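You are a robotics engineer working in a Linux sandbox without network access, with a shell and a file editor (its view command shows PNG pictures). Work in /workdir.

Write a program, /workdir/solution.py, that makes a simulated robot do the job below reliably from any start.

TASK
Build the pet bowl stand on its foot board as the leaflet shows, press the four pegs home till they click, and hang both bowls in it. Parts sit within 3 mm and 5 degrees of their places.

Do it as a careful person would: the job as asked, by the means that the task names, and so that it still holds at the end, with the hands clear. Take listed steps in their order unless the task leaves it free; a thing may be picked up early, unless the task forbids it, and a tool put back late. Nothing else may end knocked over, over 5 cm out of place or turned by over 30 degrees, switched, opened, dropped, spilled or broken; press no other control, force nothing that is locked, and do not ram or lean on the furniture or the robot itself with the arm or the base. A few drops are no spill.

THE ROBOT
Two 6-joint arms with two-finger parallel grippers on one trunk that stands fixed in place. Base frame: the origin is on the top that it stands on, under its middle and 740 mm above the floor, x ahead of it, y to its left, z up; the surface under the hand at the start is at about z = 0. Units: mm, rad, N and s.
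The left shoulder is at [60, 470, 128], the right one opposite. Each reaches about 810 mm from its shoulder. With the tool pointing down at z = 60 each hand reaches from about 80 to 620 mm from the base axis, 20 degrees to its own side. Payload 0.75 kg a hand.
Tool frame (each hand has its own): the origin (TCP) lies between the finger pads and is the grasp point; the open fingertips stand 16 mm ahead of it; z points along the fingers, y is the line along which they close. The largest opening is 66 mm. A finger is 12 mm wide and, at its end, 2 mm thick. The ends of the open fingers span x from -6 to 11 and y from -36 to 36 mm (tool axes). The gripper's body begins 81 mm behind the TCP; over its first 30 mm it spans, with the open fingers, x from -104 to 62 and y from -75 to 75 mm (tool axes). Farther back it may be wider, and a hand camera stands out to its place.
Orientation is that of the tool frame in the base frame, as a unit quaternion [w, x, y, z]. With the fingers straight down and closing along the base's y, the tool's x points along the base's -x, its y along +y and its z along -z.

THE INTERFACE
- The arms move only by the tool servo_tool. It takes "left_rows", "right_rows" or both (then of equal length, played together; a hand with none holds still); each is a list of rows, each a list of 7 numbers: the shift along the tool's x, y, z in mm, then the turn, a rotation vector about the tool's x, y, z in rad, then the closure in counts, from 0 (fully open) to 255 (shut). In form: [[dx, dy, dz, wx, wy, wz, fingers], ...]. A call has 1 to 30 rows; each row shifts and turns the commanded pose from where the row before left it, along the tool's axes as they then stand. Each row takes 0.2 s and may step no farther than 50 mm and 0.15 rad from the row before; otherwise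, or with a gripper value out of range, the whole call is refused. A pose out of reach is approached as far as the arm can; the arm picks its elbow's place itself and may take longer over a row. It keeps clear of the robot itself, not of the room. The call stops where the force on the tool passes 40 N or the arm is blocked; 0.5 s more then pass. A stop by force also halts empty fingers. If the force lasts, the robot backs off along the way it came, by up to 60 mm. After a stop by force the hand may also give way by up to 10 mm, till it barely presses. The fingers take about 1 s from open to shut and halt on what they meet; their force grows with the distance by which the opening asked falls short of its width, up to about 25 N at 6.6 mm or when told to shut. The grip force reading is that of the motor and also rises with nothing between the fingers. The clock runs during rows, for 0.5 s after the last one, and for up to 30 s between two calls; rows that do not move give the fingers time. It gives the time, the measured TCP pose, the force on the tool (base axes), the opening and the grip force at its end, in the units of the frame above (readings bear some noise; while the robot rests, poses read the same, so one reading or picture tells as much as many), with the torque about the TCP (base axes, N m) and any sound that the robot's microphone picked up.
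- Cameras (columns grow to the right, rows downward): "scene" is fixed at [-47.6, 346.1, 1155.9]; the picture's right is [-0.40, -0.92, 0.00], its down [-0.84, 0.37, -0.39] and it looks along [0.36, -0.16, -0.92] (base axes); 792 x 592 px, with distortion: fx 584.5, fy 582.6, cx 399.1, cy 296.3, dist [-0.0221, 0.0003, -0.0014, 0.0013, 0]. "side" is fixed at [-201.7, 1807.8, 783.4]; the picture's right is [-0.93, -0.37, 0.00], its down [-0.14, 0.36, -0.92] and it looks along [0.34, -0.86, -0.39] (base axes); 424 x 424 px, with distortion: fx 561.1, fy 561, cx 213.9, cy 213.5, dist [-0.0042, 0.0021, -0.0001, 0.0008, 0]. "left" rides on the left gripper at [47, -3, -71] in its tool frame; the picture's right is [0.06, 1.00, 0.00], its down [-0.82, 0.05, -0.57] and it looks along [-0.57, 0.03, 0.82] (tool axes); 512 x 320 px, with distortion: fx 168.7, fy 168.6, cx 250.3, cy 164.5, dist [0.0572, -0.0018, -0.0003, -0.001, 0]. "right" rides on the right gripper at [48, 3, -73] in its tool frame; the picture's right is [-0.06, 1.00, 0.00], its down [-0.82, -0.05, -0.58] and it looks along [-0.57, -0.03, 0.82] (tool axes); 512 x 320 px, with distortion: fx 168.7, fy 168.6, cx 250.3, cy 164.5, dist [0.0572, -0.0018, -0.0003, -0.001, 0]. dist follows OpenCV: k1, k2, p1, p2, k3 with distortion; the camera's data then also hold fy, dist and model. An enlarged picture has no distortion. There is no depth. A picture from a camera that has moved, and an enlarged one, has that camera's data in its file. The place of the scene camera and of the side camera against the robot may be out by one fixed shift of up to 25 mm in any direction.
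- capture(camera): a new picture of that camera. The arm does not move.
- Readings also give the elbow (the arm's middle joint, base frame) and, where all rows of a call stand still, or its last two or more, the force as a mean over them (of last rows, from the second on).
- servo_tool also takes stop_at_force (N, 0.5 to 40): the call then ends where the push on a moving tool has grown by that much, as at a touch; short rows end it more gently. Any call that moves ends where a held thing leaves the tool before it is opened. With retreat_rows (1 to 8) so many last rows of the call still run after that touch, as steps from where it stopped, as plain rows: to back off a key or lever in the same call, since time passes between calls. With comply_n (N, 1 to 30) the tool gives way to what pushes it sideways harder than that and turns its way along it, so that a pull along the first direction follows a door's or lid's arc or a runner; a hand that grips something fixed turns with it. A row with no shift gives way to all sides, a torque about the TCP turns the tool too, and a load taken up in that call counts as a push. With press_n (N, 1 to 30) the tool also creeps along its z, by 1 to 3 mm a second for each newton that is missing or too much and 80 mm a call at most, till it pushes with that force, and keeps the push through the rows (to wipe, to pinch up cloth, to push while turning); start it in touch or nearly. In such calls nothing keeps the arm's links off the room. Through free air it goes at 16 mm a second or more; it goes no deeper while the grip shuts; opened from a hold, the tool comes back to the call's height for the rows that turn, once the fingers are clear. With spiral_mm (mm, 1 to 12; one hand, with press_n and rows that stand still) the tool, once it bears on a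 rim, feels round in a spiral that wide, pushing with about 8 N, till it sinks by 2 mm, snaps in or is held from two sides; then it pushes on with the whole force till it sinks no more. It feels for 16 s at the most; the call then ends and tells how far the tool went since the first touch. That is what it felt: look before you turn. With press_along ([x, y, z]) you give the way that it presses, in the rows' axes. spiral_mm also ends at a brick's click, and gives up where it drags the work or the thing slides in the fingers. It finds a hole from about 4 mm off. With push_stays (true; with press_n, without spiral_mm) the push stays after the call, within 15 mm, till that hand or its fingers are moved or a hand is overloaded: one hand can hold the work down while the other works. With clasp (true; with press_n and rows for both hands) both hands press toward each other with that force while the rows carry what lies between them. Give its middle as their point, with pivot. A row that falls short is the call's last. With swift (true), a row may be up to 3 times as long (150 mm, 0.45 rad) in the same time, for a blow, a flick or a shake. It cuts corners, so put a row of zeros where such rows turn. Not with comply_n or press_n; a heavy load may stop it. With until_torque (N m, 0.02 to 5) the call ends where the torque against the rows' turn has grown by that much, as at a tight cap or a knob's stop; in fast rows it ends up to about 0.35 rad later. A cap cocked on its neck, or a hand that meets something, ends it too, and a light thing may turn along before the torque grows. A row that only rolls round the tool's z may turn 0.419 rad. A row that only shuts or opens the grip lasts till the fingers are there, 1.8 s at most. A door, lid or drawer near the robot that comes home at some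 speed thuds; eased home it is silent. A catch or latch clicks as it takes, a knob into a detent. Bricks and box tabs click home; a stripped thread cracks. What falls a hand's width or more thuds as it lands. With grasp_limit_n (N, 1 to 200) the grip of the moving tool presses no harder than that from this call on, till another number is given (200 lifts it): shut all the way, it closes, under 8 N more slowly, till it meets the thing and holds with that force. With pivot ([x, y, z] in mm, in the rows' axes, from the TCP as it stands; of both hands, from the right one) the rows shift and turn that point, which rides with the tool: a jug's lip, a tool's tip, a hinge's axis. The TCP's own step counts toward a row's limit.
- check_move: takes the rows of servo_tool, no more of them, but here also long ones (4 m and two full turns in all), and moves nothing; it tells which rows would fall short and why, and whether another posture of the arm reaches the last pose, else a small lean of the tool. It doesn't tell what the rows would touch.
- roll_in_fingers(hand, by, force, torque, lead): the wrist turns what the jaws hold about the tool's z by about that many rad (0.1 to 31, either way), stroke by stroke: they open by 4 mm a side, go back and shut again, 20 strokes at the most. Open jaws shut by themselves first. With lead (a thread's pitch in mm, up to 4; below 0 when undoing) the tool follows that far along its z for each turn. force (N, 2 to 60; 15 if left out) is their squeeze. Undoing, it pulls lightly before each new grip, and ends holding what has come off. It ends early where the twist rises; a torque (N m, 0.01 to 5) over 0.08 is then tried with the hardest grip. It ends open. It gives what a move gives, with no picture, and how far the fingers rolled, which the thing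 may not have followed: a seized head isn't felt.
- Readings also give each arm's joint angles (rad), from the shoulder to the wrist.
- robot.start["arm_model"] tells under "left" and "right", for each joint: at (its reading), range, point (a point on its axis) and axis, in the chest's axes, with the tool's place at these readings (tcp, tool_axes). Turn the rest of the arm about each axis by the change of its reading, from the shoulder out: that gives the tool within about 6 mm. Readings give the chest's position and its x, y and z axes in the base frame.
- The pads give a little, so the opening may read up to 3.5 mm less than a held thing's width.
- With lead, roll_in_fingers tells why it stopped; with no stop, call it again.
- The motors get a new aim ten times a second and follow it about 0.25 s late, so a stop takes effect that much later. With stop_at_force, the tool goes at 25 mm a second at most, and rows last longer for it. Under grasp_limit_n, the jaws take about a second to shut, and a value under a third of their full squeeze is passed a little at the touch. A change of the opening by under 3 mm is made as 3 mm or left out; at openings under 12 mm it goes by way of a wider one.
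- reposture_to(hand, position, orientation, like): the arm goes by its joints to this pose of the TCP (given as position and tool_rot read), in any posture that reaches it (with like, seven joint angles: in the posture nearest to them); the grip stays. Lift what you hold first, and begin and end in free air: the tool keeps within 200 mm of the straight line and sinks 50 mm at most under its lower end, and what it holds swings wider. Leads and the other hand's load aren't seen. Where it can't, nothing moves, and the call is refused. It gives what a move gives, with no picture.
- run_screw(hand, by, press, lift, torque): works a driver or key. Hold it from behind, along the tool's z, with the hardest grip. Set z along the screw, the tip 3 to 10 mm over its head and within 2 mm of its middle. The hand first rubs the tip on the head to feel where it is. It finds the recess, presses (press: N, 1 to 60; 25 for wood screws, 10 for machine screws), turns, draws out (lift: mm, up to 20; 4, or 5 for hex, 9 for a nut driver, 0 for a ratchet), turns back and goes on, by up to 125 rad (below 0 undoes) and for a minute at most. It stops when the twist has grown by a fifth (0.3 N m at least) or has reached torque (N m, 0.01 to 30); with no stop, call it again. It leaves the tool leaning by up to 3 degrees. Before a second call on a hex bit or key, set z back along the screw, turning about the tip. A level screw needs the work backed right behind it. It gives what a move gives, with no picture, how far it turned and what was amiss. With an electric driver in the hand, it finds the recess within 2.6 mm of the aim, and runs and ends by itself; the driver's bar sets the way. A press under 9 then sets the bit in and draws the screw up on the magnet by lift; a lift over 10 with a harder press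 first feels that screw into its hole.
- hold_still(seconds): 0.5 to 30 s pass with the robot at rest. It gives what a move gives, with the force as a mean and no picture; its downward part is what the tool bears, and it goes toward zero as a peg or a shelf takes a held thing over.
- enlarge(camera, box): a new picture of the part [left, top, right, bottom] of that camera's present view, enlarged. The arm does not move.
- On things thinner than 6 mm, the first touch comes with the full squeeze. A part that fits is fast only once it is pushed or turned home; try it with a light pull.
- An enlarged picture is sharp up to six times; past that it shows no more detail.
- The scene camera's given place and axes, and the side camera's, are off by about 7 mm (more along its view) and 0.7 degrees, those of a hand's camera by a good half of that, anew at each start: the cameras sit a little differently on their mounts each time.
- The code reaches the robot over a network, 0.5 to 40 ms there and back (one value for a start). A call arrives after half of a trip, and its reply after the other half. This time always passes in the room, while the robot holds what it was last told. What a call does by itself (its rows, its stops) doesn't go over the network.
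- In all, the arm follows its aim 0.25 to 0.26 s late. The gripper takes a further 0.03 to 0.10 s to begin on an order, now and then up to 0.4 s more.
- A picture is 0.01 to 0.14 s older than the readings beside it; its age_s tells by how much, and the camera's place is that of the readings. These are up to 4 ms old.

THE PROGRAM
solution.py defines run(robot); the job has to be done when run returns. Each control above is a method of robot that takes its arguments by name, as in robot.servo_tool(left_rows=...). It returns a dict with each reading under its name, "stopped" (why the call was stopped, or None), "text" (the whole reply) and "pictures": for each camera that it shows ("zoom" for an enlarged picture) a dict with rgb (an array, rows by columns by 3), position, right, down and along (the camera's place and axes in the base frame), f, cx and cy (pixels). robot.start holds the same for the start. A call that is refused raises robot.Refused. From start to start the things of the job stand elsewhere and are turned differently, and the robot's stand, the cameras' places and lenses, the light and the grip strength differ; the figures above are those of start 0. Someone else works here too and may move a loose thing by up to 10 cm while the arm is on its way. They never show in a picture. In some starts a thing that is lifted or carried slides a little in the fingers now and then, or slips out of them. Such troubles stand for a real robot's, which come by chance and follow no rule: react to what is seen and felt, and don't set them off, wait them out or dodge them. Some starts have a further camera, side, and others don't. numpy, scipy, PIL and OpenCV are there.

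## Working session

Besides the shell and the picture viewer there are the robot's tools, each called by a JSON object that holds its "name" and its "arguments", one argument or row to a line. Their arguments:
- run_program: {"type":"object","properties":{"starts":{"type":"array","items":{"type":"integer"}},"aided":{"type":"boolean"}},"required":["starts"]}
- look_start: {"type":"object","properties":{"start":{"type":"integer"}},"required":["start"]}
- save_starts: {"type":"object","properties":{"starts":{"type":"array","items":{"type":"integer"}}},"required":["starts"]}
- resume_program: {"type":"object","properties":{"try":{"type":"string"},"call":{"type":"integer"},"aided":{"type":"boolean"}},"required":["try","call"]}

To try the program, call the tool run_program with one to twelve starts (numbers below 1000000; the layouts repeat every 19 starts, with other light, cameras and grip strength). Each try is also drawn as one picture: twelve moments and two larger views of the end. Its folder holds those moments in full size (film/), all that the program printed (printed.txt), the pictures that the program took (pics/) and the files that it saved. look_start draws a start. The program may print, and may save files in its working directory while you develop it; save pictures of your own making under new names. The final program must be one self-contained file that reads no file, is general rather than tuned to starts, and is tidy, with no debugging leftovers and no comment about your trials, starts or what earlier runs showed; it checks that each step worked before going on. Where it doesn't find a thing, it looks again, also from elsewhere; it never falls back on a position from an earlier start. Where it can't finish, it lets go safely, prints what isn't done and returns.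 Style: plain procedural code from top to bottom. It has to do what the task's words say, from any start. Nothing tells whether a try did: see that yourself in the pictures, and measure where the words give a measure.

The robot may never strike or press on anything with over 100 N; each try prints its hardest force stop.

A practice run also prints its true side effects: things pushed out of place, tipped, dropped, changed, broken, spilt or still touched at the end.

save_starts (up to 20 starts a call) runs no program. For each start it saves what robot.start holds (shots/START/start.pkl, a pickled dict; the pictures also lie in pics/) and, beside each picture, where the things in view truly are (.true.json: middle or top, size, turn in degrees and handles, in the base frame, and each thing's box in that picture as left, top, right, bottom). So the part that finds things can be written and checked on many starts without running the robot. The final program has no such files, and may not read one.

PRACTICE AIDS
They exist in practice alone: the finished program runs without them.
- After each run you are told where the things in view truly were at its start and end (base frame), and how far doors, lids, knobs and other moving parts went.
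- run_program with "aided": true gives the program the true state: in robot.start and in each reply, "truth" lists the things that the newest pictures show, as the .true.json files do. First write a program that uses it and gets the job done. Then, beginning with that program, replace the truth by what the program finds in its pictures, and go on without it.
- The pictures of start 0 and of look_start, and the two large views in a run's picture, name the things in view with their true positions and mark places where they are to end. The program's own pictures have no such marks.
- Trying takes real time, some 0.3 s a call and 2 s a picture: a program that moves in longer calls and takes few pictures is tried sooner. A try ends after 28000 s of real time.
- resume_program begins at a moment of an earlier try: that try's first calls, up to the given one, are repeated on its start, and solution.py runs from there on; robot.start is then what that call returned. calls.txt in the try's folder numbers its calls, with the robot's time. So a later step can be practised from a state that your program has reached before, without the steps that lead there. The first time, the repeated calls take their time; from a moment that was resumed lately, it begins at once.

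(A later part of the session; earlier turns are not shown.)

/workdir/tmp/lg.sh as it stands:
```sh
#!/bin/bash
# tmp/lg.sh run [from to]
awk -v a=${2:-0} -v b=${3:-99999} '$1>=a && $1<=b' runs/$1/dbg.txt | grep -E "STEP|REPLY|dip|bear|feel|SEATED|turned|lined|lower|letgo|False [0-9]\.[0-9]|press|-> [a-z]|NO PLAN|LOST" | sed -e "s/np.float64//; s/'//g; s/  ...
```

```bash
cd /workdir && tmp/lg.sh 022_start0 247 700 | grep -v " obs .* \(board\|leg\|peg\|top\)" | sed -e 's/cost: ([0-9.e-]*), //' | cut -c1-125 | head -150
```

```text
247 308 STEP {do: pick, hand: left, name: long rail 2, opening: 25, chain: [(left, 4)]}
251 316 obs left long rail 1 False 0.69 [ 0.2 0.2 -0.5 -0. -0. 0.1] prior [0.3 0.2 0.4 0.2 0.2 0.1]
251 316 obs left holder False 0.49 [-0.1 -0. 0.1 -0. -0. -0. ] prior [0.4 0.3 0.5 0.2 0.2 0.2]
257 321 STEP {do: place, hand: left, seat: 6, opening: 41.0, chain: [(left, 152)]}
264 332 lower None [ 1. -0.1 36.9 0.3 -2.2 0.3] [31.8 42.1] F [0.6, -0.6, 4.2]
271 334 lined -133.0 tilt 2 [ 1.2 0.5 36.1 -0. -1.9 0.2] [31.6 40.5] F [5.4, -4.6, 1.9]
272 336 dip 8.6 None [ 1.3 0.4 29.1 -0.7 -3.1 0.3] [21.9 36.3] F [-1.0, -2.0, 2.5]
274 336 lower out [False True] [ 1.3 0.3 29. -0.9 -3.1 0.3] [21.9 36.1] F [-1.0, -2.0, 2.5]
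275 338 lower None [-2.1 -0.2 24.2 0.3 -3. 0.1] [17.3 31.1] F [-0.8, -0.8, 2.8]
282 340 lined 133.0 tilt 3 [-2.1 -0.6 27.9 1.1 -1.4 0.1] [24.5 31.3] F [1.2, -0.4, -6.9]
283 342 dip 8.3 None [-1.2 -0.3 13.4 -1.6 -4.3 0.1] [ 3.5 23.4] F [-4.1, 3.0, -2.0]
285 342 lower out [False False] [-1.1 -0.2 13.6 -1.6 -4.1 0.1] [ 4.1 23.3] F [-4.1, 3.0, -2.0]
286 344 lower None [-0. -0.2 4.6 -0.1 0. 0. ] [4.7 4.6] F [5.6, -3.7, 2.0]
288 344 lower out [False False] [ 0.2 -0.1 4.6 -0.2 -0.2 0. ] [4.1 5.1] F [5.6, -3.7, 2.0]
289 346 lower None [ 0. 0. -0.5 0.1 0.1 0. ] [-0.2 -0.8] F [1.7, 1.9, 13.8]
291 346 lower out [False False] [-0.2 -0.2 -0.2 -0.1 0.1 -0.1] [ 0.1 -0.5] F [1.7, 1.9, 13.8]
291 346 letgo [-0.2 -0.2 -0.2 -0.1 0.1 -0.1] [ 0.1 -0.5] F [1.7, 1.9, 13.8]
297 350 SEATED [ 0.2 0.1 0. -1.4 0. -0. ]
297 350 STEP {do: pick, hand: left, name: long rail 1, opening: 42, chain: [(left, 6)]}
302 361 obs left holder False 0.61 [-0.1 1.1 -2.3 0.4 -0.1 0.1] prior [0.4 0.3 0.6 0.2 0.2 0.2]
304 363 obs left holder False 0.61 [-0.1 0.8 -1.3 0.1 -0. 0. ] prior [0.4 0.3 0.5 0.2 0.2 0.2]
308 367 obs left holder False 0.68 [ 0.2 -0.1 0.3 -0.1 0. 0. ] prior [0.6 0.5 0.6 0.2 0.2 0.2]
308 367 STEP {do: place, hand: left, seat: 5, opening: 41.2, chain: [(left, 152)]}
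316 384 lower None [-2.1 -0.2 36.1 0.1 2.5 -0.3] [41.9 30.4] F [0.5, -1.1, 2.7]
317 384 obs right long rail 1 False 0.59 [-0.7 0.6 -1.2 0. 0.3 -0.1] prior [0.5 0.4 0.4 0.6 0.2 0.2]
326 389 lined 133.0 tilt 16 [-1.2 -0.5 36.1 -0.4 2.1 0.1] [41.1 31.2] F [-2.1, 5.9, -4.0]
327 391 dip 8.2 None [-0.7 -0.9 31.3 0.4 2.3 0.2] [36.7 26. ] F [-2.4, 1.8, 1.7]
328 392 dip 3.0 None [-0.7 -1.2 28.2 0.9 2.4 0.2] [33.8 22.6] F [-2.4, 5.7, -1.8]
330 392 lower out [ True True] [-3. -3.2 29.1 1.2 0.7 0. ] [30.7 27.6] F [-2.4, 5.7, -1.8]
331 394 lower None [-2.4 2.4 35.1 0.3 2.6 -0.3] [41.1 29.2] F [1.4, -3.2, -3.5]
346 404 lined 133.0 tilt 14 [-0.9 1.1 36.2 -0.6 2.2 -0.3] [41.4 31.2] F [3.4, -5.8, -0.4]
347 405 dip 8.2 None [-1.3 3.4 28.2 0.8 2.5 -0.3] [34.1 22.3] F [-0.6, -0.2, 2.6]
349 405 lower out [ True False] [-3.1 1.6 28.6 1.1 2.4 -0.4] [34.2 23. ] F [-0.6, -0.2, 2.6]
350 407 lower None [ 2.3 0.3 26.3 -0.2 2.9 -0.1] [33.1 19.5] F [-0.5, -0.6, 3.4]
361 414 lined -133.0 tilt 13 [ 3.1 0.8 25.3 -0.5 2.8 0.2] [31.8 18.8] F [1.1, -4.3, -1.9]
362 415 dip 8.8 None [ 3.1 1.5 17. 0.9 3.2 0.1] [24.5 9.5] F [-0.2, -1.3, 2.7]
364 415 lower out [False False] [ 1.5 0.4 16.7 1.2 3.1 0. ] [24. 9.4] F [-0.2, -1.3, 2.7]
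365 417 lower None [ 0.4 -0.6 9.4 -0.2 -0. 0.1] [9.2 9.5] F [2.6, -6.1, 2.3]
367 417 lower out [False False] [-0.9 -1.8 8.5 0. 0.7 0. ] [10.2 6.8] F [2.6, -6.1, 2.3]
368 419 lower None [ 0.1 -0.4 0.8 -0.1 -0.2 0. ] [0.2 1.3] F [0.7, 0.0, 5.6]
370 419 lower out [False False] [-1.1 -1.3 0.3 0.2 0.5 0. ] [ 1.5 -0.8] F [0.7, 0.0, 5.6]
371 421 lower None [ 0.3 0.3 0.1 -0.2 0.1 -0.1] [ 0.3 -0.1] F [1.9, -6.0, 2.5]
373 421 lower out [False False] [-0.8 -0.9 -0.5 0.1 0.1 -0.1] [-0.2 -0.7] F [1.9, -6.0, 2.5]
373 421 letgo [-0.8 -0.9 -0.5 0.1 0.1 -0.1] [-0.2 -0.7] F [1.9, -6.0, 2.5]
379 425 SEATED [-0.3 -0. -0. 1.8 0. -0. ]
379 425 STEP {do: pick, hand: left, name: end rail 2, opening: 42, chain: [(left, 0)]}
392 446 STEP {do: place, hand: left, seat: 7, opening: 40.8, chain: [(left, 60)]}
397 456 obs scene end rail 2 False 0.17 [ 0. -0.3 0.1 -0.3 -0. -0.1] prior [0.4 0.3 0.5 0.7 0.4 0.2]
399 458 lower None [ 0.9 -0.6 36.3 0. -5.1 0.3] [31.5 41.1] F [-0.6, 1.9, -1.5]
400 458 obs right end rail 2 False 0.64 [ 0.1 0.1 0.1 -0. 0. -0.4] prior [0.6 0.5 0.7 0.7 0.4 0.3]
402 458 obs scene end rail 2 False 0.00 [0. 0. 0. 0. 0. 0.] prior [0.3 0.3 0.5 0.7 0.4 0.2]
408 463 lined -54.0 tilt 2 [-0.1 -0.5 35.4 -0. -5.4 -0.4] [30.4 40.6] F [0.5, -6.3, 0.9]
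409 464 dip 7.4 None [ 1. -1.3 28.4 0.1 -7.1 -0.4] [21.7 35.2] F [0.3, -0.5, 2.0]
411 464 obs left long rail 2 False 0.11 [-0. 0.3 -0. -0.1 0. 0.1] prior [0.2 0.3 0.4 0.4 0.1 0.1]
411 464 lower out [False True] [-0.1 -1.3 28.6 0.1 -7.4 -0.5] [21.8 35.7] F [0.3, -0.5, 2.0]
412 466 lower None [-2.3 -1.5 26.2 -0.1 -6.8 -0.5] [19.9 32.7] F [1.8, 3.0, 8.0]
415 466 obs scene end rail 2 False 0.00 [0. 0. 0. 0. 0. 0.] prior [0.3 0.2 0.4 0.5 0.4 0.2]
427 476 lined 54.0 tilt 2 [-3.2 0.6 26.2 -0.2 -5.5 -1. ] [21.1 31.5] F [0.5, -2.3, 1.0]
428 477 dip 8.5 None [-3. 0.4 17. -0.3 -7.6 -1.1] [10. 24.4] F [-1.1, 3.2, 5.1]
430 477 lower out [False False] [-5.1 0.3 16.5 -0.2 2.6 -1.3] [19. 14.1] F [-1.1, 3.2, 5.1]
431 479 lower None [-1.8 0.4 10. 0.3 0.8 -0.3] [10.7 9.2] F [-0.4, -2.4, 7.7]
433 479 lower out [False False] [-3.7 0.4 9.4 0.4 8.2 -0.4] [17.3 1.8] F [-0.4, -2.4, 7.7]
434 482 lower None [-0.8 0.1 2.1 -0.1 0.6 0.1] [2.7 1.6] F [-0.5, 5.5, 1.7]
436 482 lower out [False False] [-2.6 0.2 2. -0.1 5.7 -0.1] [ 7.5 -3.3] F [-0.5, 5.5, 1.7]
437 485 lower None [-1.4 -0.1 -0.4 -0.1 0.6 -0.1] [ 0.2 -1. ] F [-0.6, 6.3, 0.3]
439 485 lower out [False False] [-3.1 0.2 -0.7 0. 2. -0.3] [ 1.2 -2.5] F [-0.6, 6.3, 0.3]
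440 487 lower None [-1.3 0.1 -0.3 -0.1 0.8 0.1] [ 0.4 -1.1] F [-0.9, 5.2, 3.0]
442 487 lower out [False False] [-2.5 0.1 -0.9 -0. 2.7 0.1] [ 1.7 -3.5] F [-0.9, 5.2, 3.0]
443 489 lower None [-0.6 0.3 -1.1 -0.1 0.6 -0.1] [-0.5 -1.6] F [0.2, 6.0, 2.8]
445 489 lower out [False False] [-3. 0.2 -1.3 0. 4.5 -0.3] [ 3. -5.5] F [0.2, 6.0, 2.8]
446 491 lower None [-1.2 0.3 -1.4 -0.1 0.6 -0. ] [-0.8 -1.9] F [-1.3, 6.9, 2.6]
448 491 lower out [False False] [-4.3 0.3 -2.4 -0.1 5.9 -0.1] [ 3.3 -7.9] F [-1.3, 6.9, 2.6]
449 494 lower None [-1.8 0.3 -2.1 -0. 0.8 -0.1] [-1.3 -2.9] F [-0.6, 5.3, 3.5]
451 494 lower out [False False] [-4.4 0.3 -3.4 0. 5.3 -0.2] [ 1.7 -8.3] F [-0.6, 5.3, 3.5]
451 494 letgo [-4.4 0.3 -3.4 0. 5.3 -0.2] [ 1.7 -8.3] F [-0.6, 5.3, 3.5]
457 498 obs scene end rail 2 False 0.62 [-0.1 1.2 -0.1 1.5 -0. 0.1] prior [0.7 0.5 0.3 1.6 0.2 0.4]
457 498 SEATED [ 1.1 1.9 -0. -0.9 0. 2.3]
457 498 STEP {do: pick, hand: left, name: end rail 1, opening: 42, chain: [(left, 1)]}
470 517 STEP {do: place, hand: left, seat: 8, opening: 41.0, chain: [(left, 60)]}
477 528 lower None [ 0.2 -0.3 37.1 -0.1 -5. 0. ] [32.4 41.9] F [-5.8, 3.5, -2.0]
487 533 lined -54.0 tilt 15 [-0.4 0.5 36.3 -0.1 -5.2 0.5] [31.4 41.3] F [-6.4, 3.2, -2.6]
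488 535 dip 8.4 None [-0.7 -0.1 31.1 0.4 -5.6 0.3] [25.8 36.4] F [-3.9, 2.7, 2.2]
489 536 dip 2.8 None [-0.8 -0.1 31.1 0.4 -5.6 0.3] [25.8 36.4] F [-3.4, 1.5, 1.8]
491 536 lower out [ True True] [-2.3 -0.2 31.5 0.6 -5.4 0.3] [26.4 36.7] F [-3.4, 1.5, 1.8]
492 538 lower None [ 2.2 1.2 37.3 0.1 -5.3 -0.4] [32.3 42.3] F [7.2, -3.5, -0.7]
502 543 lined -54.0 tilt 15 [ 0.2 1.4 37.5 -0.1 -5.1 -0.6] [32.8 42.4] F [-6.4, 2.4, -2.1]
503 545 dip 9.8 None [-0.1 0.9 31.4 0.6 -5.6 -0.7] [26.2 36.7] F [-5.7, 2.8, 3.2]
504 546 dip 3.2 None [-0.6 0.1 30.9 0.7 -5.6 -0.7] [25.7 36.3] F [-7.7, 4.6, 0.7]
506 546 lower out [ True True] [-1.9 -0. 31.4 0.8 -3.8 -0.7] [27.8 35. ] F [-7.7, 4.6, 0.7]
507 548 lower None [ 0. -2.3 37. 0.1 -5.2 -0.1] [32.2 41.9] F [-0.5, 0.9, -5.6]
516 552 lined -54.0 tilt 13 [-0. -2.1 37. 0.2 -5.2 -0.6] [32.1 42. ] F [-7.3, 3.0, -2.9]
517 554 dip 9.1 None [-0.5 -2.5 28.4 1.3 -5.9 -0.7] [22.9 34.1] F [-6.5, 3.0, -1.2]
519 554 lower out [False True] [-1.8 -2.8 28.7 1.4 -5.8 -0.6] [23.3 34.2] F [-6.5, 3.0, -1.2]
520 555 lower None [-2.8 -1.2 25.5 -0.3 -6.9 -0. ] [19. 32.1] F [7.2, -2.3, 1.8]
530 561 lined 54.0 tilt 11 [-2.9 0.2 23.8 -0.2 -6.8 -0.3] [17.4 30.4] F [8.3, -3.2, 1.9]
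531 562 dip 7.4 None [-2.5 0.3 16.7 0.6 -7.6 -0.2] [ 9.7 24. ] F [-1.3, 3.7, 5.1]
533 562 lower out [False False] [-3.8 0.1 16.5 0.7 -7.3 0. ] [ 9.7 23.6] F [-1.3, 3.7, 5.1]
534 565 lower None [-0.6 -1.4 7.8 0.1 -0. -0.1] [7.8 7.8] F [7.5, -3.3, -0.3]
536 565 lower out [False False] [-2.2 -1.3 8.6 0.2 0.9 -0.1] [9.5 7.8] F [7.5, -3.3, -0.3]
537 567 lower None [-1. -1.7 0.8 0. 0.1 -0.1] [1. 0.7] F [0.7, 0.8, 6.8]
539 567 lower out [False False] [-1.6 -1.7 0.7 0.1 0. -0.2] [0.7 0.7] F [0.7, 0.8, 6.8]
539 567 letgo [-1.6 -1.7 0.7 0.1 0. -0.2] [0.7 0.7] F [0.7, 0.8, 6.8]
545 571 SEATED [ 0.4 0. 0.1 -0.9 -0. 0.2]
545 571 STEP {do: pick, hand: right, name: cross rail, opening: 42, chain: [(right, 1), (left, 1)]}
556 589 STEP {do: put down, hand: right, opening: 40.8, chain: [(right, 60), (left, 0)]}
560 596 dip 4.1 None
560 596 letgo
564 600 STEP {do: pick, hand: left, name: cross rail, opening: 42, chain: [(left, 0)]}
578 620 STEP {do: place, hand: left, seat: 9, opening: 40.8, chain: [(left, 60)]}
583 628 obs scene long rail 2 False 0.63 [ 0. -0.4 -0.1 0.2 0. -0.1] prior [0.2 0.2 0.2 0.3 0.1 0.1]
583 628 obs scene cross rail False 0.56 [-1.2 -0.1 -0.3 -0.2 -0.6 0. ] prior [1.5 0.5 0.6 0.7 0.8 0.2]
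584 628 obs right cross rail False 0.59 [ 0.6 0.9 0.2 0.1 0.3 -0.2] prior [1.6 0.7 0.7 0.7 0.8 0.2]
585 630 lower None [-1.1 -0.6 28.8 -0.1 -4.4 0.1] [24.2 33.5] F [1.6, -0.3, 3.5]
586 630 obs right long rail 1 False 0.64 [-0.1 -0.4 -0.5 0.1 0. -0. ] prior [0.5 0.4 0.4 0.3 0.1 0.1]
588 630 obs scene long rail 2 False 0.59 [ 0. -0.4 -0.1 0.2 0. -0.1] prior [0.2 0.1 0.2 0.3 0.1 0.1]
592 634 obs right long rail 1 False 0.65 [ 0.1 -0.4 -0.5 0.1 0. -0. ] prior [0.4 0.4 0.4 0.3 0.1 0.1]
594 635 lined -60.0 tilt 3 [ 0.2 0.2 27.9 0.3 -4.5 0.5] [23.2 32.6] F [3.1, -4.7, 1.4]
595 636 dip 8.2 None [-0.1 1. 22. 1. -5.3 0.6] [16.5 27.7] F [0.9, 0.0, 6.4]
597 636 lower out [False True] [-1.8 0.6 21.8 1.2 -4.4 0.7] [17.2 26.5] F [0.9, 0.0, 6.4]
598 638 lower None [-2.8 0. 18.4 -0.1 -5.8 0.1] [12.3 24.6] F [-3.2, 7.7, 1.4]
601 638 obs scene long rail 2 False 0.59 [ 0. -0.5 -0.1 0.2 0. -0.1] prior [0.2 0.1 0.2 0.3 0.1 0.1]
605 641 lined 60.0 tilt 4 [-2. -0.7 18.2 0. -4.3 0.5] [13.7 22.7] F [2.9, -3.5, -0.2]
606 642 dip 7.7 None [-1.3 -0.4 9.4 1. -5.7 0.6] [ 3.4 15.5] F [-1.4, 2.4, 4.1]
607 642 obs right cross rail False 0.64 [-0. 0.6 0.2 -0.1 2.4 -0. ] prior [1. 0.5 0.9 0.6 3. 0.3]
608 642 lower out [False False] [-3.6 -0.5 8.9 1. 4.4 0.7] [13.5 4.3] F [-1.4, 2.4, 4.1]
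609 644 lower None [-1.1 -0.8 0.5 -0.2 0.3 0.1] [0.9 0.2] F [-4.6, 6.3, -1.1]
611 644 lower out [False False] [-2.8 -0.8 -0.1 -0.2 7.1 0.5] [ 7.4 -7.5] F [-4.6, 6.3, -1.1]
612 648 lower None [-0.9 -0.7 -2.5 0. 0.4 0.3] [-2.1 -2.9] F [-4.6, 7.3, -2.3]
614 648 lower out [False False] [-2.5 -0.9 -2.4 0.1 3.5 0.2] [ 1.3 -6. ] F [-4.6, 7.3, -2.3]
615 650 lower None [-0.8 0.1 -2. -0.4 0.2 0.3] [-1.7 -2.2] F [-2.6, 7.1, -1.0]
617 650 lower out [False False] [-2.5 -0.2 -0.8 -0.2 2.2 0.1] [ 1.5 -3.2] F [-2.6, 7.1, -1.0]
618 652 lower None [-1.3 -0.5 -1.4 -0.3 0.7 0.2] [-0.7 -2.1] F [-3.4, 8.0, 1.6]
620 652 lower out [False False] [-2.9 -0.6 -1.3 -0.2 1.7 0.1] [ 0.5 -3.2] F [-3.4, 8.0, 1.6]
620 652 letgo [-2.9 -0.6 -1.3 -0.2 1.7 0.1] [ 0.5 -3.2] F [-3.4, 8.0, 1.6]
624 656 obs right long rail 2 False 0.49 [-0. 0.1 -0. 0. -0. -0.1] prior [1.6 1.4 0.5 1.6 0.2 0.5]
626 656 SEATED [-0.3 0. -0. -0.1 0. 0.3]
626 656 STEP {do: pick, hand: left, name: top, opening: 55.5, chain: [(left, 0)]}
637 671 STEP {do: place, hand: left, seat: 10, opening: 54.9, chain: [(left, 14)]}
653 688 lined 0.0 tilt 2 [-0.2 -0.2 2.9 -0.9 -0.2 -0.1] [3.3 1.3 4.5 2.4] F [-0.3, -0.3, -6.7]
654 689 dip 3.9 None [ 1.1 -1. 0.5 -0.5 -0.1 -0.2] [ 0.9 -0.3 1.3 0.1] F [-4.3, 4.6, -1.3]
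655 691 dip 1.5 None [ 1.6 -1.7 0.5 -0.5 -0.1 -0.2] [ 0.9 -0.3 1.3 0.1] F [-4.0, 3.5, -1.1]
655 691 letgo [ 1.6 -1.7 0.5 -0.5 -0.1 -0.2] [ 0.9 -0.3 1.3 0.1] F [-4.0, 3.5, -1.1]
661 695 SEATED [ 1.5 -3.6 0.2 -0.1 -0. -0.2]
```

```bash
cd /workdir && ls && wc -l src/* && cat build.sh && cat tmp/m.py
```

```text
build.sh
pics
runs
shots
solution.py
src
start0
tmp
   157 src/a_kin.py
    68 src/b_solid.py
   133 src/c_fit.py
   187 src/d_loc.py
    99 src/e_parts.py
   133 src/f_find.py
   205 src/g_belief.py
   238 src/h_move.py
   175 src/i_map.py
   253 src/j_plan.py
   430 src/k_skill.py
    12 src/tools.py
    71 src/x_dev.py
  2161 total
#!/bin/sh
# ./build.sh            final program
# ./build.sh tmp/m.py   dev program with main(robot) in that file (tmp/dev.py holds the tracing)
cd /workdir
if [ -n "$1" ]; then cat src/[a-w]_*.py src/x_dev.py tmp/dev.py "$1" > solution.py; else cat src/[a-w]_*.py > solution.py; fi
python3 -m py_compile solution.py && rm -rf __pycache__
def main(robot):
    restore(robot,CK[min(CK,key=lambda k:abs(k-robot.start['t']))])
    do('long rail',5) and do('end rail',5) and do('cross rail',4) and do('top',3)
import glob
CK={pickle.load(open(f,'rb'))[0]['reply']['t']:f for f in ['/workdir/runs/017_start0/ck_247.pkl','/workdir/runs/017_start9/ck_268.pkl','/workdir/runs/017_start2/ck_254.pkl','/workdir/runs/017_start7/ck_273.pkl']}
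```

```bash
cd /workdir && cat src/k_skill.py
```

```text
# ---------------------------------------------------------------- taking hold, passing on and letting go

def recheck(view, name, slack):
    """Observes a part; if it is not where it was thought to be, searches for it within a slack."""
    seen = observe(view, name)
    if seen is False:
        before = state['cov'].copy()
        loosen(name, slack)
        seen = observe(view, name, least=0.7)
        if not seen:
            state['cov'] = before
    return seen


def in_grip(name, shift, turn):
    """A spread given along and about the axes of the tool that holds a part."""
    return spread(things[name]['T'], shift, turn, pose(PINCH))


def sight(camera, name, slack):
    """Takes a close picture of a part, to correct where it and the things around it are."""
    view = take_picture(camera, corners_of(name, 20), 4)
    seen = recheck(view, name, slack)
    if seen and camera in SIDE:
        for other in nearby(camera, 3):
            if other != name:
                observe(view, other, least=0.7)
    return seen, view


def close_in(hand, name, grasp, opening):
    """Brings the open fingers round a part, looking on the way; tells what went wrong, if anything."""
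    set_fingers(hand, opening)
    goal = solve(hand, backed(locate(name) @ grasp['T'], STANDOFF), None, 0.05)
    trouble = 'out of reach' if goal is None else travel(hand, goal)
    for distance in (22, 0):
        if trouble:
            return trouble
        seen, view = sight(hand, name, spread(locate(name), (12, 12, 2), (2, 2, 8)))
        if seen is None:
            seen, view = sight('scene', name, spread(locate(name), (12, 12, 1), (1, 1, 8)))
        if seen is False:
            return 'not there'
        if seen and distance and 'twins' in SHAPES[kind_of(name)] and settle_twin(view, name):
            return 'turned otherwise'
        trouble = slide(hand, backed(locate(name) @ grasp['T'], distance + 2), 0.4 if distance else 0.15)
    if not trouble:
        sight(hand, name, doubt(3, 3))
        settle(hand, locate(name) @ grasp['T'], PINCH, (1.5, 1.2, 2.5, 2.5))
    return trouble


def take(hand, name, grasp):
    """Shuts the fingers on a part and lets it ride with the hand; tells if they met it."""
    if abs(grip(hand, 0) - grasp['width'] + 1.5) > 4.5:
        return False
    rehang(name, hand, 0)
    loosen(name, in_grip(name, (1, 4, 1), (4, 2, 4)))
    expect(name, hand, inv(grasp['T']), spread(inv(grasp['T']), (50, 0.4, 50), (0.7, 50, 1.2), pose(PINCH)))
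    things[name]['width'] = arms[hand]['width']
    return True


def back_off(hand, distance=STANDOFF):
    """Draws the open hand back along its fingers."""
    for way in (distance, distance / 2):
        trouble = slide(hand, backed(locate(hand), way), 0.3)
        if trouble != 'out of reach':
            return trouble
    return slide(hand, raised(locate(hand), 30), 0.3)


def still_held(hand):
    """Tells if the fingers still hold their part, and marks it lost if not."""
    name = held(hand)
    if arms[hand]['width'] > min(things[name]['width'] - 4, 0.5 * things[name]['width']):
        return True
    rehang(name, None, 0)
    things[name]['lost'] = True
    return False


def see_load(hand):
    """Looks at how a part sits in the fingers, in which it may have slid and swung."""
    name = held(hand)
    loosen(name, in_grip(name, (1.5, 0.1, 1.5), (0.1, 2, 0.3)))
    return sight(hand, name, in_grip(name, (7, 0.3, 7), (1, 12, 1)))[0]


def pick(step):
    hand, name = step['hand'], step['name']
    withdraw(RESTING, [OTHER[hand]])
    trouble = close_in(hand, name, step['grasp'], step['opening'])
    if trouble == 'not there':
        things[name]['lost'] = True
    if not trouble and not take(hand, name, step['grasp']):
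        grip(hand, step['opening'])
        back_off(hand)
        loosen(name, spread(locate(name), (5, 5, 0.5), (0.5, 0.5, 8)))
        trouble = 'missed'
    if trouble:
        return trouble
    trouble = slide(hand, raised(locate(hand), 50), 0.3)
    if not still_held(hand):
        return 'slipped out'
    see_load(hand)
    return trouble


def pass_on(step):
    giver, taker, name = step['hand'], OTHER[step['hand']], held(step['hand'])
    trouble = travel(giver, solve(giver, step['at'] @ inv(things[name]['T']), None, 0.03))
    if not still_held(giver):
        return 'slipped out'
    see_load(giver)
    opening = min(66, step['grasp']['width'] + 24)
    trouble = trouble or close_in(taker, name, step['grasp'], opening)
    if not trouble and not take(taker, name, step['grasp']):
        grip(taker, opening)
        trouble = 'missed'
    if trouble:
        if gap(locate(taker), locate(name) @ step['grasp']['T'])[0] < 40:
            back_off(taker)
        return trouble
    grip(giver, min(66, arms[giver]['width'] + 24))
    back_off(giver)
    withdraw(RESTING, [giver])
    if not still_held(taker):
        return 'slipped out'
    see_load(taker)
    return None


def let_go(hand, opening, parent):
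    """Takes the push off a part, opens the fingers and backs off."""
    name, q = held(hand), arms[hand]['q']
    play({hand: [q + lag(hand, q, np.zeros(6))] * 2})
    rehang(name, parent, 0)
    grip(hand, opening)
    back_off(hand)
    return name


def put_down(step):
    hand, name = step['hand'], held(step['hand'])
    withdraw(RESTING, [OTHER[hand]])
    tool_at = lambda height: raised(step['at'], height) @ inv(things[name]['T'])
    trouble = travel(hand, solve(hand, tool_at(45), None, 0.03))
    if not still_held(hand):
        return 'slipped out'
    see_load(hand)
    trouble = trouble or slide(hand, tool_at(4), 0.2)
    if trouble:
        return trouble
    settle(hand, tool_at(3), PINCH, (6, 1.5, 2, 10), 3)
    dip(hand, PINCH, locate(name)[2, 3] - step['at'][2, 3] + 1)
    let_go(hand, step['opening'], None)
    loosen(name, spread(locate(name), (2, 2, 2), (3, 3, 4)))
    rest = pose(locate(name)[:3, 3] * [1, 1, 0] + step['at'][2, 3] * EZ, step['at'][:3, :3])
    expect(name, None, rest, spread(rest, (1e3, 1e3, 0.3), (0.5, 0.5, 1e3)))
    if sight(hand, name, spread(rest, (10, 10, 1), (1, 1, 15)))[0] is False:
        things[name]['lost'] = True
    return None


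# ---------------------------------------------------------------- fitting a part into its seat

def dip(hand, point, distance):
    """Lowers a point of the tool by the shoulder alone, so that the other joints stay stuck where they are."""
    q = arms[hand]['q']
    start = ik(hand, arms[hand]['aim'], q)
    aim = start.copy()
    aim[1] = max(start[1] + 0.002, q[1] - distance / jacobian(hand, joints(hand), point)[2, 1] + lag(hand, q, np.ones(6))[1])
    return play({hand: [start + share * (aim - start) for share in (0.5, 0.8, 1, 1)]})


def bear_down(hand, T, point, force, rows=4):
    """Commands the tool to T and so much farther that, held up there, it pushes straight down with this force."""
    q, start = solve(hand, T, joints(hand), 0.0), ik(hand, arms[hand]['aim'], arms[hand]['q'])
    if q is None:
        return 'out of reach'
    J = jacobian(hand, q, point)
    ways = np.sign(np.linalg.solve(J, [0, 0, -1, 0, 0, 0]) * [0, 1, 1, 0, 1, 0])
    aim = q - arms[hand]['offsets'] + lag(hand, q, ways) - force * J[2] / STIFFNESS / 1000
    return play({hand: [start + (aim - start) * min(1.0, (k + 1) / rows) for k in range(rows + 1)]})


def push_of(hand):
    return state['reply'][hand + '_contact_force'][2]


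def mates_of(index):
    return list(dict.fromkeys(state['seated'][m] for m, _ in SEATS[index]['mates']))


def watch(hand, name, index):
    """Takes the idle hand to where its camera sees a part and its seat from the side; tells if there is such a place."""
    other, depth, rng = OTHER[hand], SEATS[index]['depth'], np.random.default_rng(0)
    low = solve(hand, over_seat(name, index, depth), joints(hand), 0.0)
    busy = arm_bodies(hand, low) + arm_bodies(hand, load=load_of(hand))
    walls, blinds = obstacles(other), walls_of(room_bodies([name]) + arm_bodies(hand, low))
    seat, feet, mount = seat_pose(index), feet_of(kind_of(name)), things[other + ' camera']['T'][:3, 3]
    points = apply(seat, np.vstack([feet * [share, share, 1] + EZ * (depth + up) for share in (1, 0.6) for up in (3, 16)]))
    target, found = points.mean(0), []
    for _ in range(500):
        back = rot(EZ * rng.uniform(-1.1, 1.1)) @ unit((SHOULDER[other] - target) * [1, 1, 0])
        back = unit(back + EZ * rng.uniform(0.3, 0.9))
        distance = rng.uniform(230, 600)
        T = facing((0, 0, 0), -back, rng.normal(size=3)) @ turned(EY, 12)
        T[:3, 3] = target + back * distance - T[:3, :3] @ mount
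        q = solve(other, T, None, 0.15)
        if q is not None:
            endwise = len(feet) == 2 and (back @ seat[:3, 0]) ** 2
            found.append((distance / 300 + 1.5 * endwise + strain(q) + 0.3 * np.abs(q - joints(other)).max(), q, T))
    best = None
    for cost, q, T in sorted(found, key=lambda f: f[0])[:60]:
        if best is None or cost < best[0]:
            view = dict(state['lens'][other], T=T @ things[other + ' camera']['T'])
            own = walls_of(hand_bodies(T, arms[other]['width'])[:8], 3)
            seen = in_picture(view, project(view, points), 12) & ~screened(np.concatenate([blinds, own]), points, view['T'][:3, 3])
            cost += 4 * (1 - seen.mean())
            if seen.mean() > 0.4 and (best is None or cost < best[0]) and room_at(other, q, walls) > 35 and room_at(other, q, walls_of(busy), enough=70) >= 70:
                best = cost, q
    return best is not None and not travel(other, best[1])


def dragged(other, name):
    """Tells if a held rail reaches into another part, which then gives way to it."""
    return things[name]['parent'] in SIDE and 'rail' in kind_of(name) and clearance(part_bodies(name), walls_of(part_bodies(other))) < -1


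def see_fit(hand, name, index, cameras):
    """Looks at a part and its seat together."""
    mouth = [apply(locate('board'), p) + EZ * (SEATS[index]['depth'] - SHAPES[kind_of(name)]['half'][2]) for _, p in SEATS[index]['mates']]
    points = np.vstack([corners_of(name, 5)] + [np.array(mouth) + 25 * way * e for way in (1, -1) for e in (EX, EY)])
    for camera, most in cameras:
        if camera == OTHER[hand] and not state['watching']:
            continue
        view = take_picture(camera, points, most)
        for other in dict.fromkeys(['board'] + mates_of(index) + [name] + nearby(camera, 3) * (most == 1)):
            if other in ('board', name) or not dragged(other, name):
                observe(view, other, least=0.65)


def feet_of(kind):
    """The points of a part that have to find their way down."""
    x, _, z = SHAPES[kind]['half']
    level = [(3 - x, 0), (x - 3, 0)] if 'rail' in kind else CORNERS if kind == 'top' else [(0, 0)]
    return np.c_[level, np.full(len(level), -z)]


def proud(name, index):
    """How far each foot of a part is above where it belongs."""
    feet = feet_of(kind_of(name))
    return (apply(locate(name), feet) - apply(seat_pose(index), feet))[:, 2]


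def over_seat(name, index, height, aside=(0, 0), foot=None, rise=0.0):
    """The tool pose that holds a part so high above its seat; or one foot of a rail, with the other end higher by rise."""
    lean = np.eye(4) if foot is None else pose(foot, rot(EY * rise / (2 * foot[0]))) @ pose(-foot)
    return seat_pose(index, foot) @ pose((*aside, height)) @ lean @ inv(things[name]['T'])


def reseat(index):
    """Forgets all about a built-in part but that it is in its seat, with the play that it has there."""
    seat, name = SEATS[index], state['seated'][index]
    if seat['kind'] == 'leg':
        cov = spread(seat['T'], (0.35, 0.35, 0.15), (0.7, 0.7, 0.8), seat['T'] @ pose(-45 * EZ))
    else:
        turn = np.degrees(1 / np.array(SHAPES[seat['kind']]['half']))
        cov = doubt((1.2, 1.2, 0.2), (0.2 * turn[1], 0.2 * turn[0], min(turn[0], 1.0)))
    hang(name, 'board', seat['T'].copy(), cov)


def shaken(hand, index, shift):
    """Allows for what a touch may have moved."""
    loosen(hand, WOBBLE)
    loosen('board', spread(locate('board'), (shift, shift, 0), (0, 0, shift / 3)))
    for mate, _ in SEATS[index]['mates']:
        if mate:
            reseat(mate)


def feel_in(hand, width, force):
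    """Presses straight down and feels round for the opening, then takes the push off."""
    row = [0, 0, 0, 0, 0, 0, arms[hand]['closure']]
    note_reply(state['robot'].servo_tool(**{hand + '_rows': [row] * 2}, press_n=force, spiral_mm=width,
                                         press_along=(-locate(hand)[2, :3]).tolist()))
    reset_command(hand)


def line_up(hand, name, index, goal, foot):
    """Holds a foot of a part just above where goal() puts it, so that a dip brings it there; tells if it could."""
    length = SHAPES[kind_of(name)]['half'][0]
    within = (0.6, 1.3, min(1.5, np.degrees(1.5 / length)), min(1.5, np.degrees(1.0 / length)))
    for cameras in ([(OTHER[hand], 6), (hand, 1), ('scene', 6)], [(OTHER[hand], 6), (hand, 4)]):
        see_fit(hand, name, index, cameras)
        q, point = solve(hand, goal(), joints(hand), 0.0), apply(things[name]['T'], foot)
        if q is None:
            return False
        q[1] -= 3.5 / max(120, -jacobian(hand, q, point)[2, 1])
        settle(hand, things[hand + ' base']['T'] @ fk(hand, q) @ things[hand]['T'], point, within)
    return True


def feet_out(hand, name, index):
    """After a move down, which feet have not gone in: they are still high, or have swung up in the fingers."""
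    before = proud(name, index)
    loosen(name, in_grip(name, (0.7, 0.1, 0.7), (0.1, 3, 0.3)))
    see_fit(hand, name, index, [(OTHER[hand], 6), (hand, 1)])
    swing = proud(name, index) - before
    return (proud(name, index) > SEATS[index]['depth'] - 2.6) | ((swing - swing.mean() > 1.5) & (before > SEATS[index]['depth'] / 2))


def lower(hand, name, index, height):
    """Lets a part down in its seat, step by step, till it is at a height or sinks no more; tells which feet are out."""
    stalls, out = 0, np.zeros(len(proud(name, index)), bool)
    while stalls < 3 and not out.any() and proud(name, index).max() > height + 1.0:
        before = proud(name, index).mean()
        if slide(hand, over_seat(name, index, max(height - 1.5 - stalls, before - 9)), 0.1, free=False):
            break
        pushes = push_of(hand) > 12
        out = feet_out(hand, name, index)
        stalls += (proud(name, index).mean() > before - 1) + 2 * pushes
    return out


def insert(hand, name, index):
    """From above its seat, lines a part up and lowers it in; tells what went wrong, if anything."""
    kind, depth, height = kind_of(name), SEATS[index]['depth'], LET_GO_ABOVE.get(kind_of(name), 0)
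    rng, foot = np.random.default_rng(len(state['mishaps'])), feet_of(kind)[0]
    for attempt in range(6):
        aside = rng.normal(0, 0.5, 2) * (attempt > 0)
        trouble = slide(hand, over_seat(name, index, depth + 6, aside), 0.15, free=not attempt)
        if not still_held(hand):
            return 'slipped out'
        if trouble or not line_up(hand, name, index, lambda: over_seat(name, index, depth, aside), foot):
            return trouble or 'out of reach'
        point = apply(things[name]['T'], foot)
        for _ in range(2):
            if proud(name, index)[0] > depth - 2.8:
                dip(hand, point, proud(name, index)[0] - depth + 4.5)
        if feet_out(hand, name, index)[0]:
            feel_in(hand, 5, 6)
            if not still_held(hand):
                return 'slipped out'
            shaken(hand, index, 2)
            see_load(hand)
            see_fit(hand, name, index, [(OTHER[hand], 6), (hand, 1), ('scene', 6)])
        if proud(name, index)[0] < depth - 2.6:
            lower(hand, name, index, height)
            for force in (8, 16) * (kind == 'leg'):
                if proud(name, index)[0] > 1.2:
                    bear_down(hand, over_seat(name, index, 0), point, force)
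            if proud(name, index)[0] < height + 2.2:
                return None
        shaken(hand, index, 0.5)
    return 'does not go in'


def insert_rail(hand, name, index):
    """Puts a rail into its two slots aslant, one end after the other, each with its shoulder held clear."""
    depth, feet = SEATS[index]['depth'], feet_of(kind_of(name))
    farther = np.argmax(np.linalg.norm(apply(seat_pose(index), feet) - SHOULDER[hand], axis=1))
    out, misses = np.ones(2, bool), [0, 0]
    for _ in range(12):
        end = farther if out.all() else out.argmax()
        aside = -np.sign(feet[end, 0]) * 1.6, (0, 1.4, -1.4, 2.8, -2.8, 0.7, -0.7)[misses[end] % 7]
        goal = lambda height=depth: over_seat(name, index, height, aside, feet[end], 10 if out.all() else -13)
        trouble = slide(hand, goal(depth + 4), 0.15, free=False)
        if not still_held(hand):
            return 'slipped out'
        if trouble or tilt_of(goal()) > 55 or not line_up(hand, name, index, goal, feet[end]):
            return trouble or 'out of reach'
        for _ in range(2):
            if proud(name, index)[end] > depth - 3.5 and push_of(hand) < 10:
                dip(hand, apply(things[name]['T'], feet[end]), proud(name, index)[end] - depth + 5)
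        out = feet_out(hand, name, index)
        misses[end] += out[end]
        if not out.any():
            out = lower(hand, name, index, 0)
            if proud(name, index).max() < 4:
                return None
            out |= not out.any()
        if out[end]:
            shaken(hand, index, 0.3)
    return 'does not go in'


def lay_on(hand, name, index):
    """Lines a part up just above where it is to rest, and lets it down."""
    height, feet = LET_GO_ABOVE.get(kind_of(name), 0), feet_of(kind_of(name))
    trouble = slide(hand, over_seat(name, index, max(height, SEATS[index]['depth']) + 6), 0.15)
    if not still_held(hand):
        return 'slipped out'
    if trouble or not line_up(hand, name, index, lambda: over_seat(name, index, height), feet.mean(0)):
        return trouble or 'out of reach'
    for _ in range(2):
        if proud(name, index).mean() > height + 0.5:
            dip(hand, apply(things[name]['T'], feet.mean(0)), proud(name, index).mean() - height + 1)
    return None


def place(step):
    hand, index, name = step['hand'], step['seat'], held(step['hand'])
    turn_frame(name, step['turn'])
    withdraw(RESTING, [OTHER[hand]])
    trouble = travel(hand, solve(hand, over_seat(name, index, SEATS[index]['depth'] + 30), None, 0.03))
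    if not still_held(hand):
        return 'slipped out'
    if trouble:
        return trouble
    see_load(hand)
    state['watching'] = watch(hand, name, index)
    see_fit(hand, name, index, [(hand, 1), ('scene', 6), (OTHER[hand], 1)])
    kind = kind_of(name)
    trouble = (insert_rail if 'rail' in kind else insert if kind in ('leg', 'peg') else lay_on)(hand, name, index)
    if trouble:
        if held(hand):
            slide(hand, raised(locate(hand), SEATS[index]['depth'] + 25 - proud(name, index).min()), 0.15, free=False)
            shaken(hand, index, 1)
        return trouble
    let_go(hand, step['opening'], 'board')
    state['seated'][index] = name
    shaken(hand, index, 0.7)
    reseat(index)
    see_fit(hand, name, index, [(OTHER[hand], 6), (hand, 1), ('scene', 6)])
    return None
```

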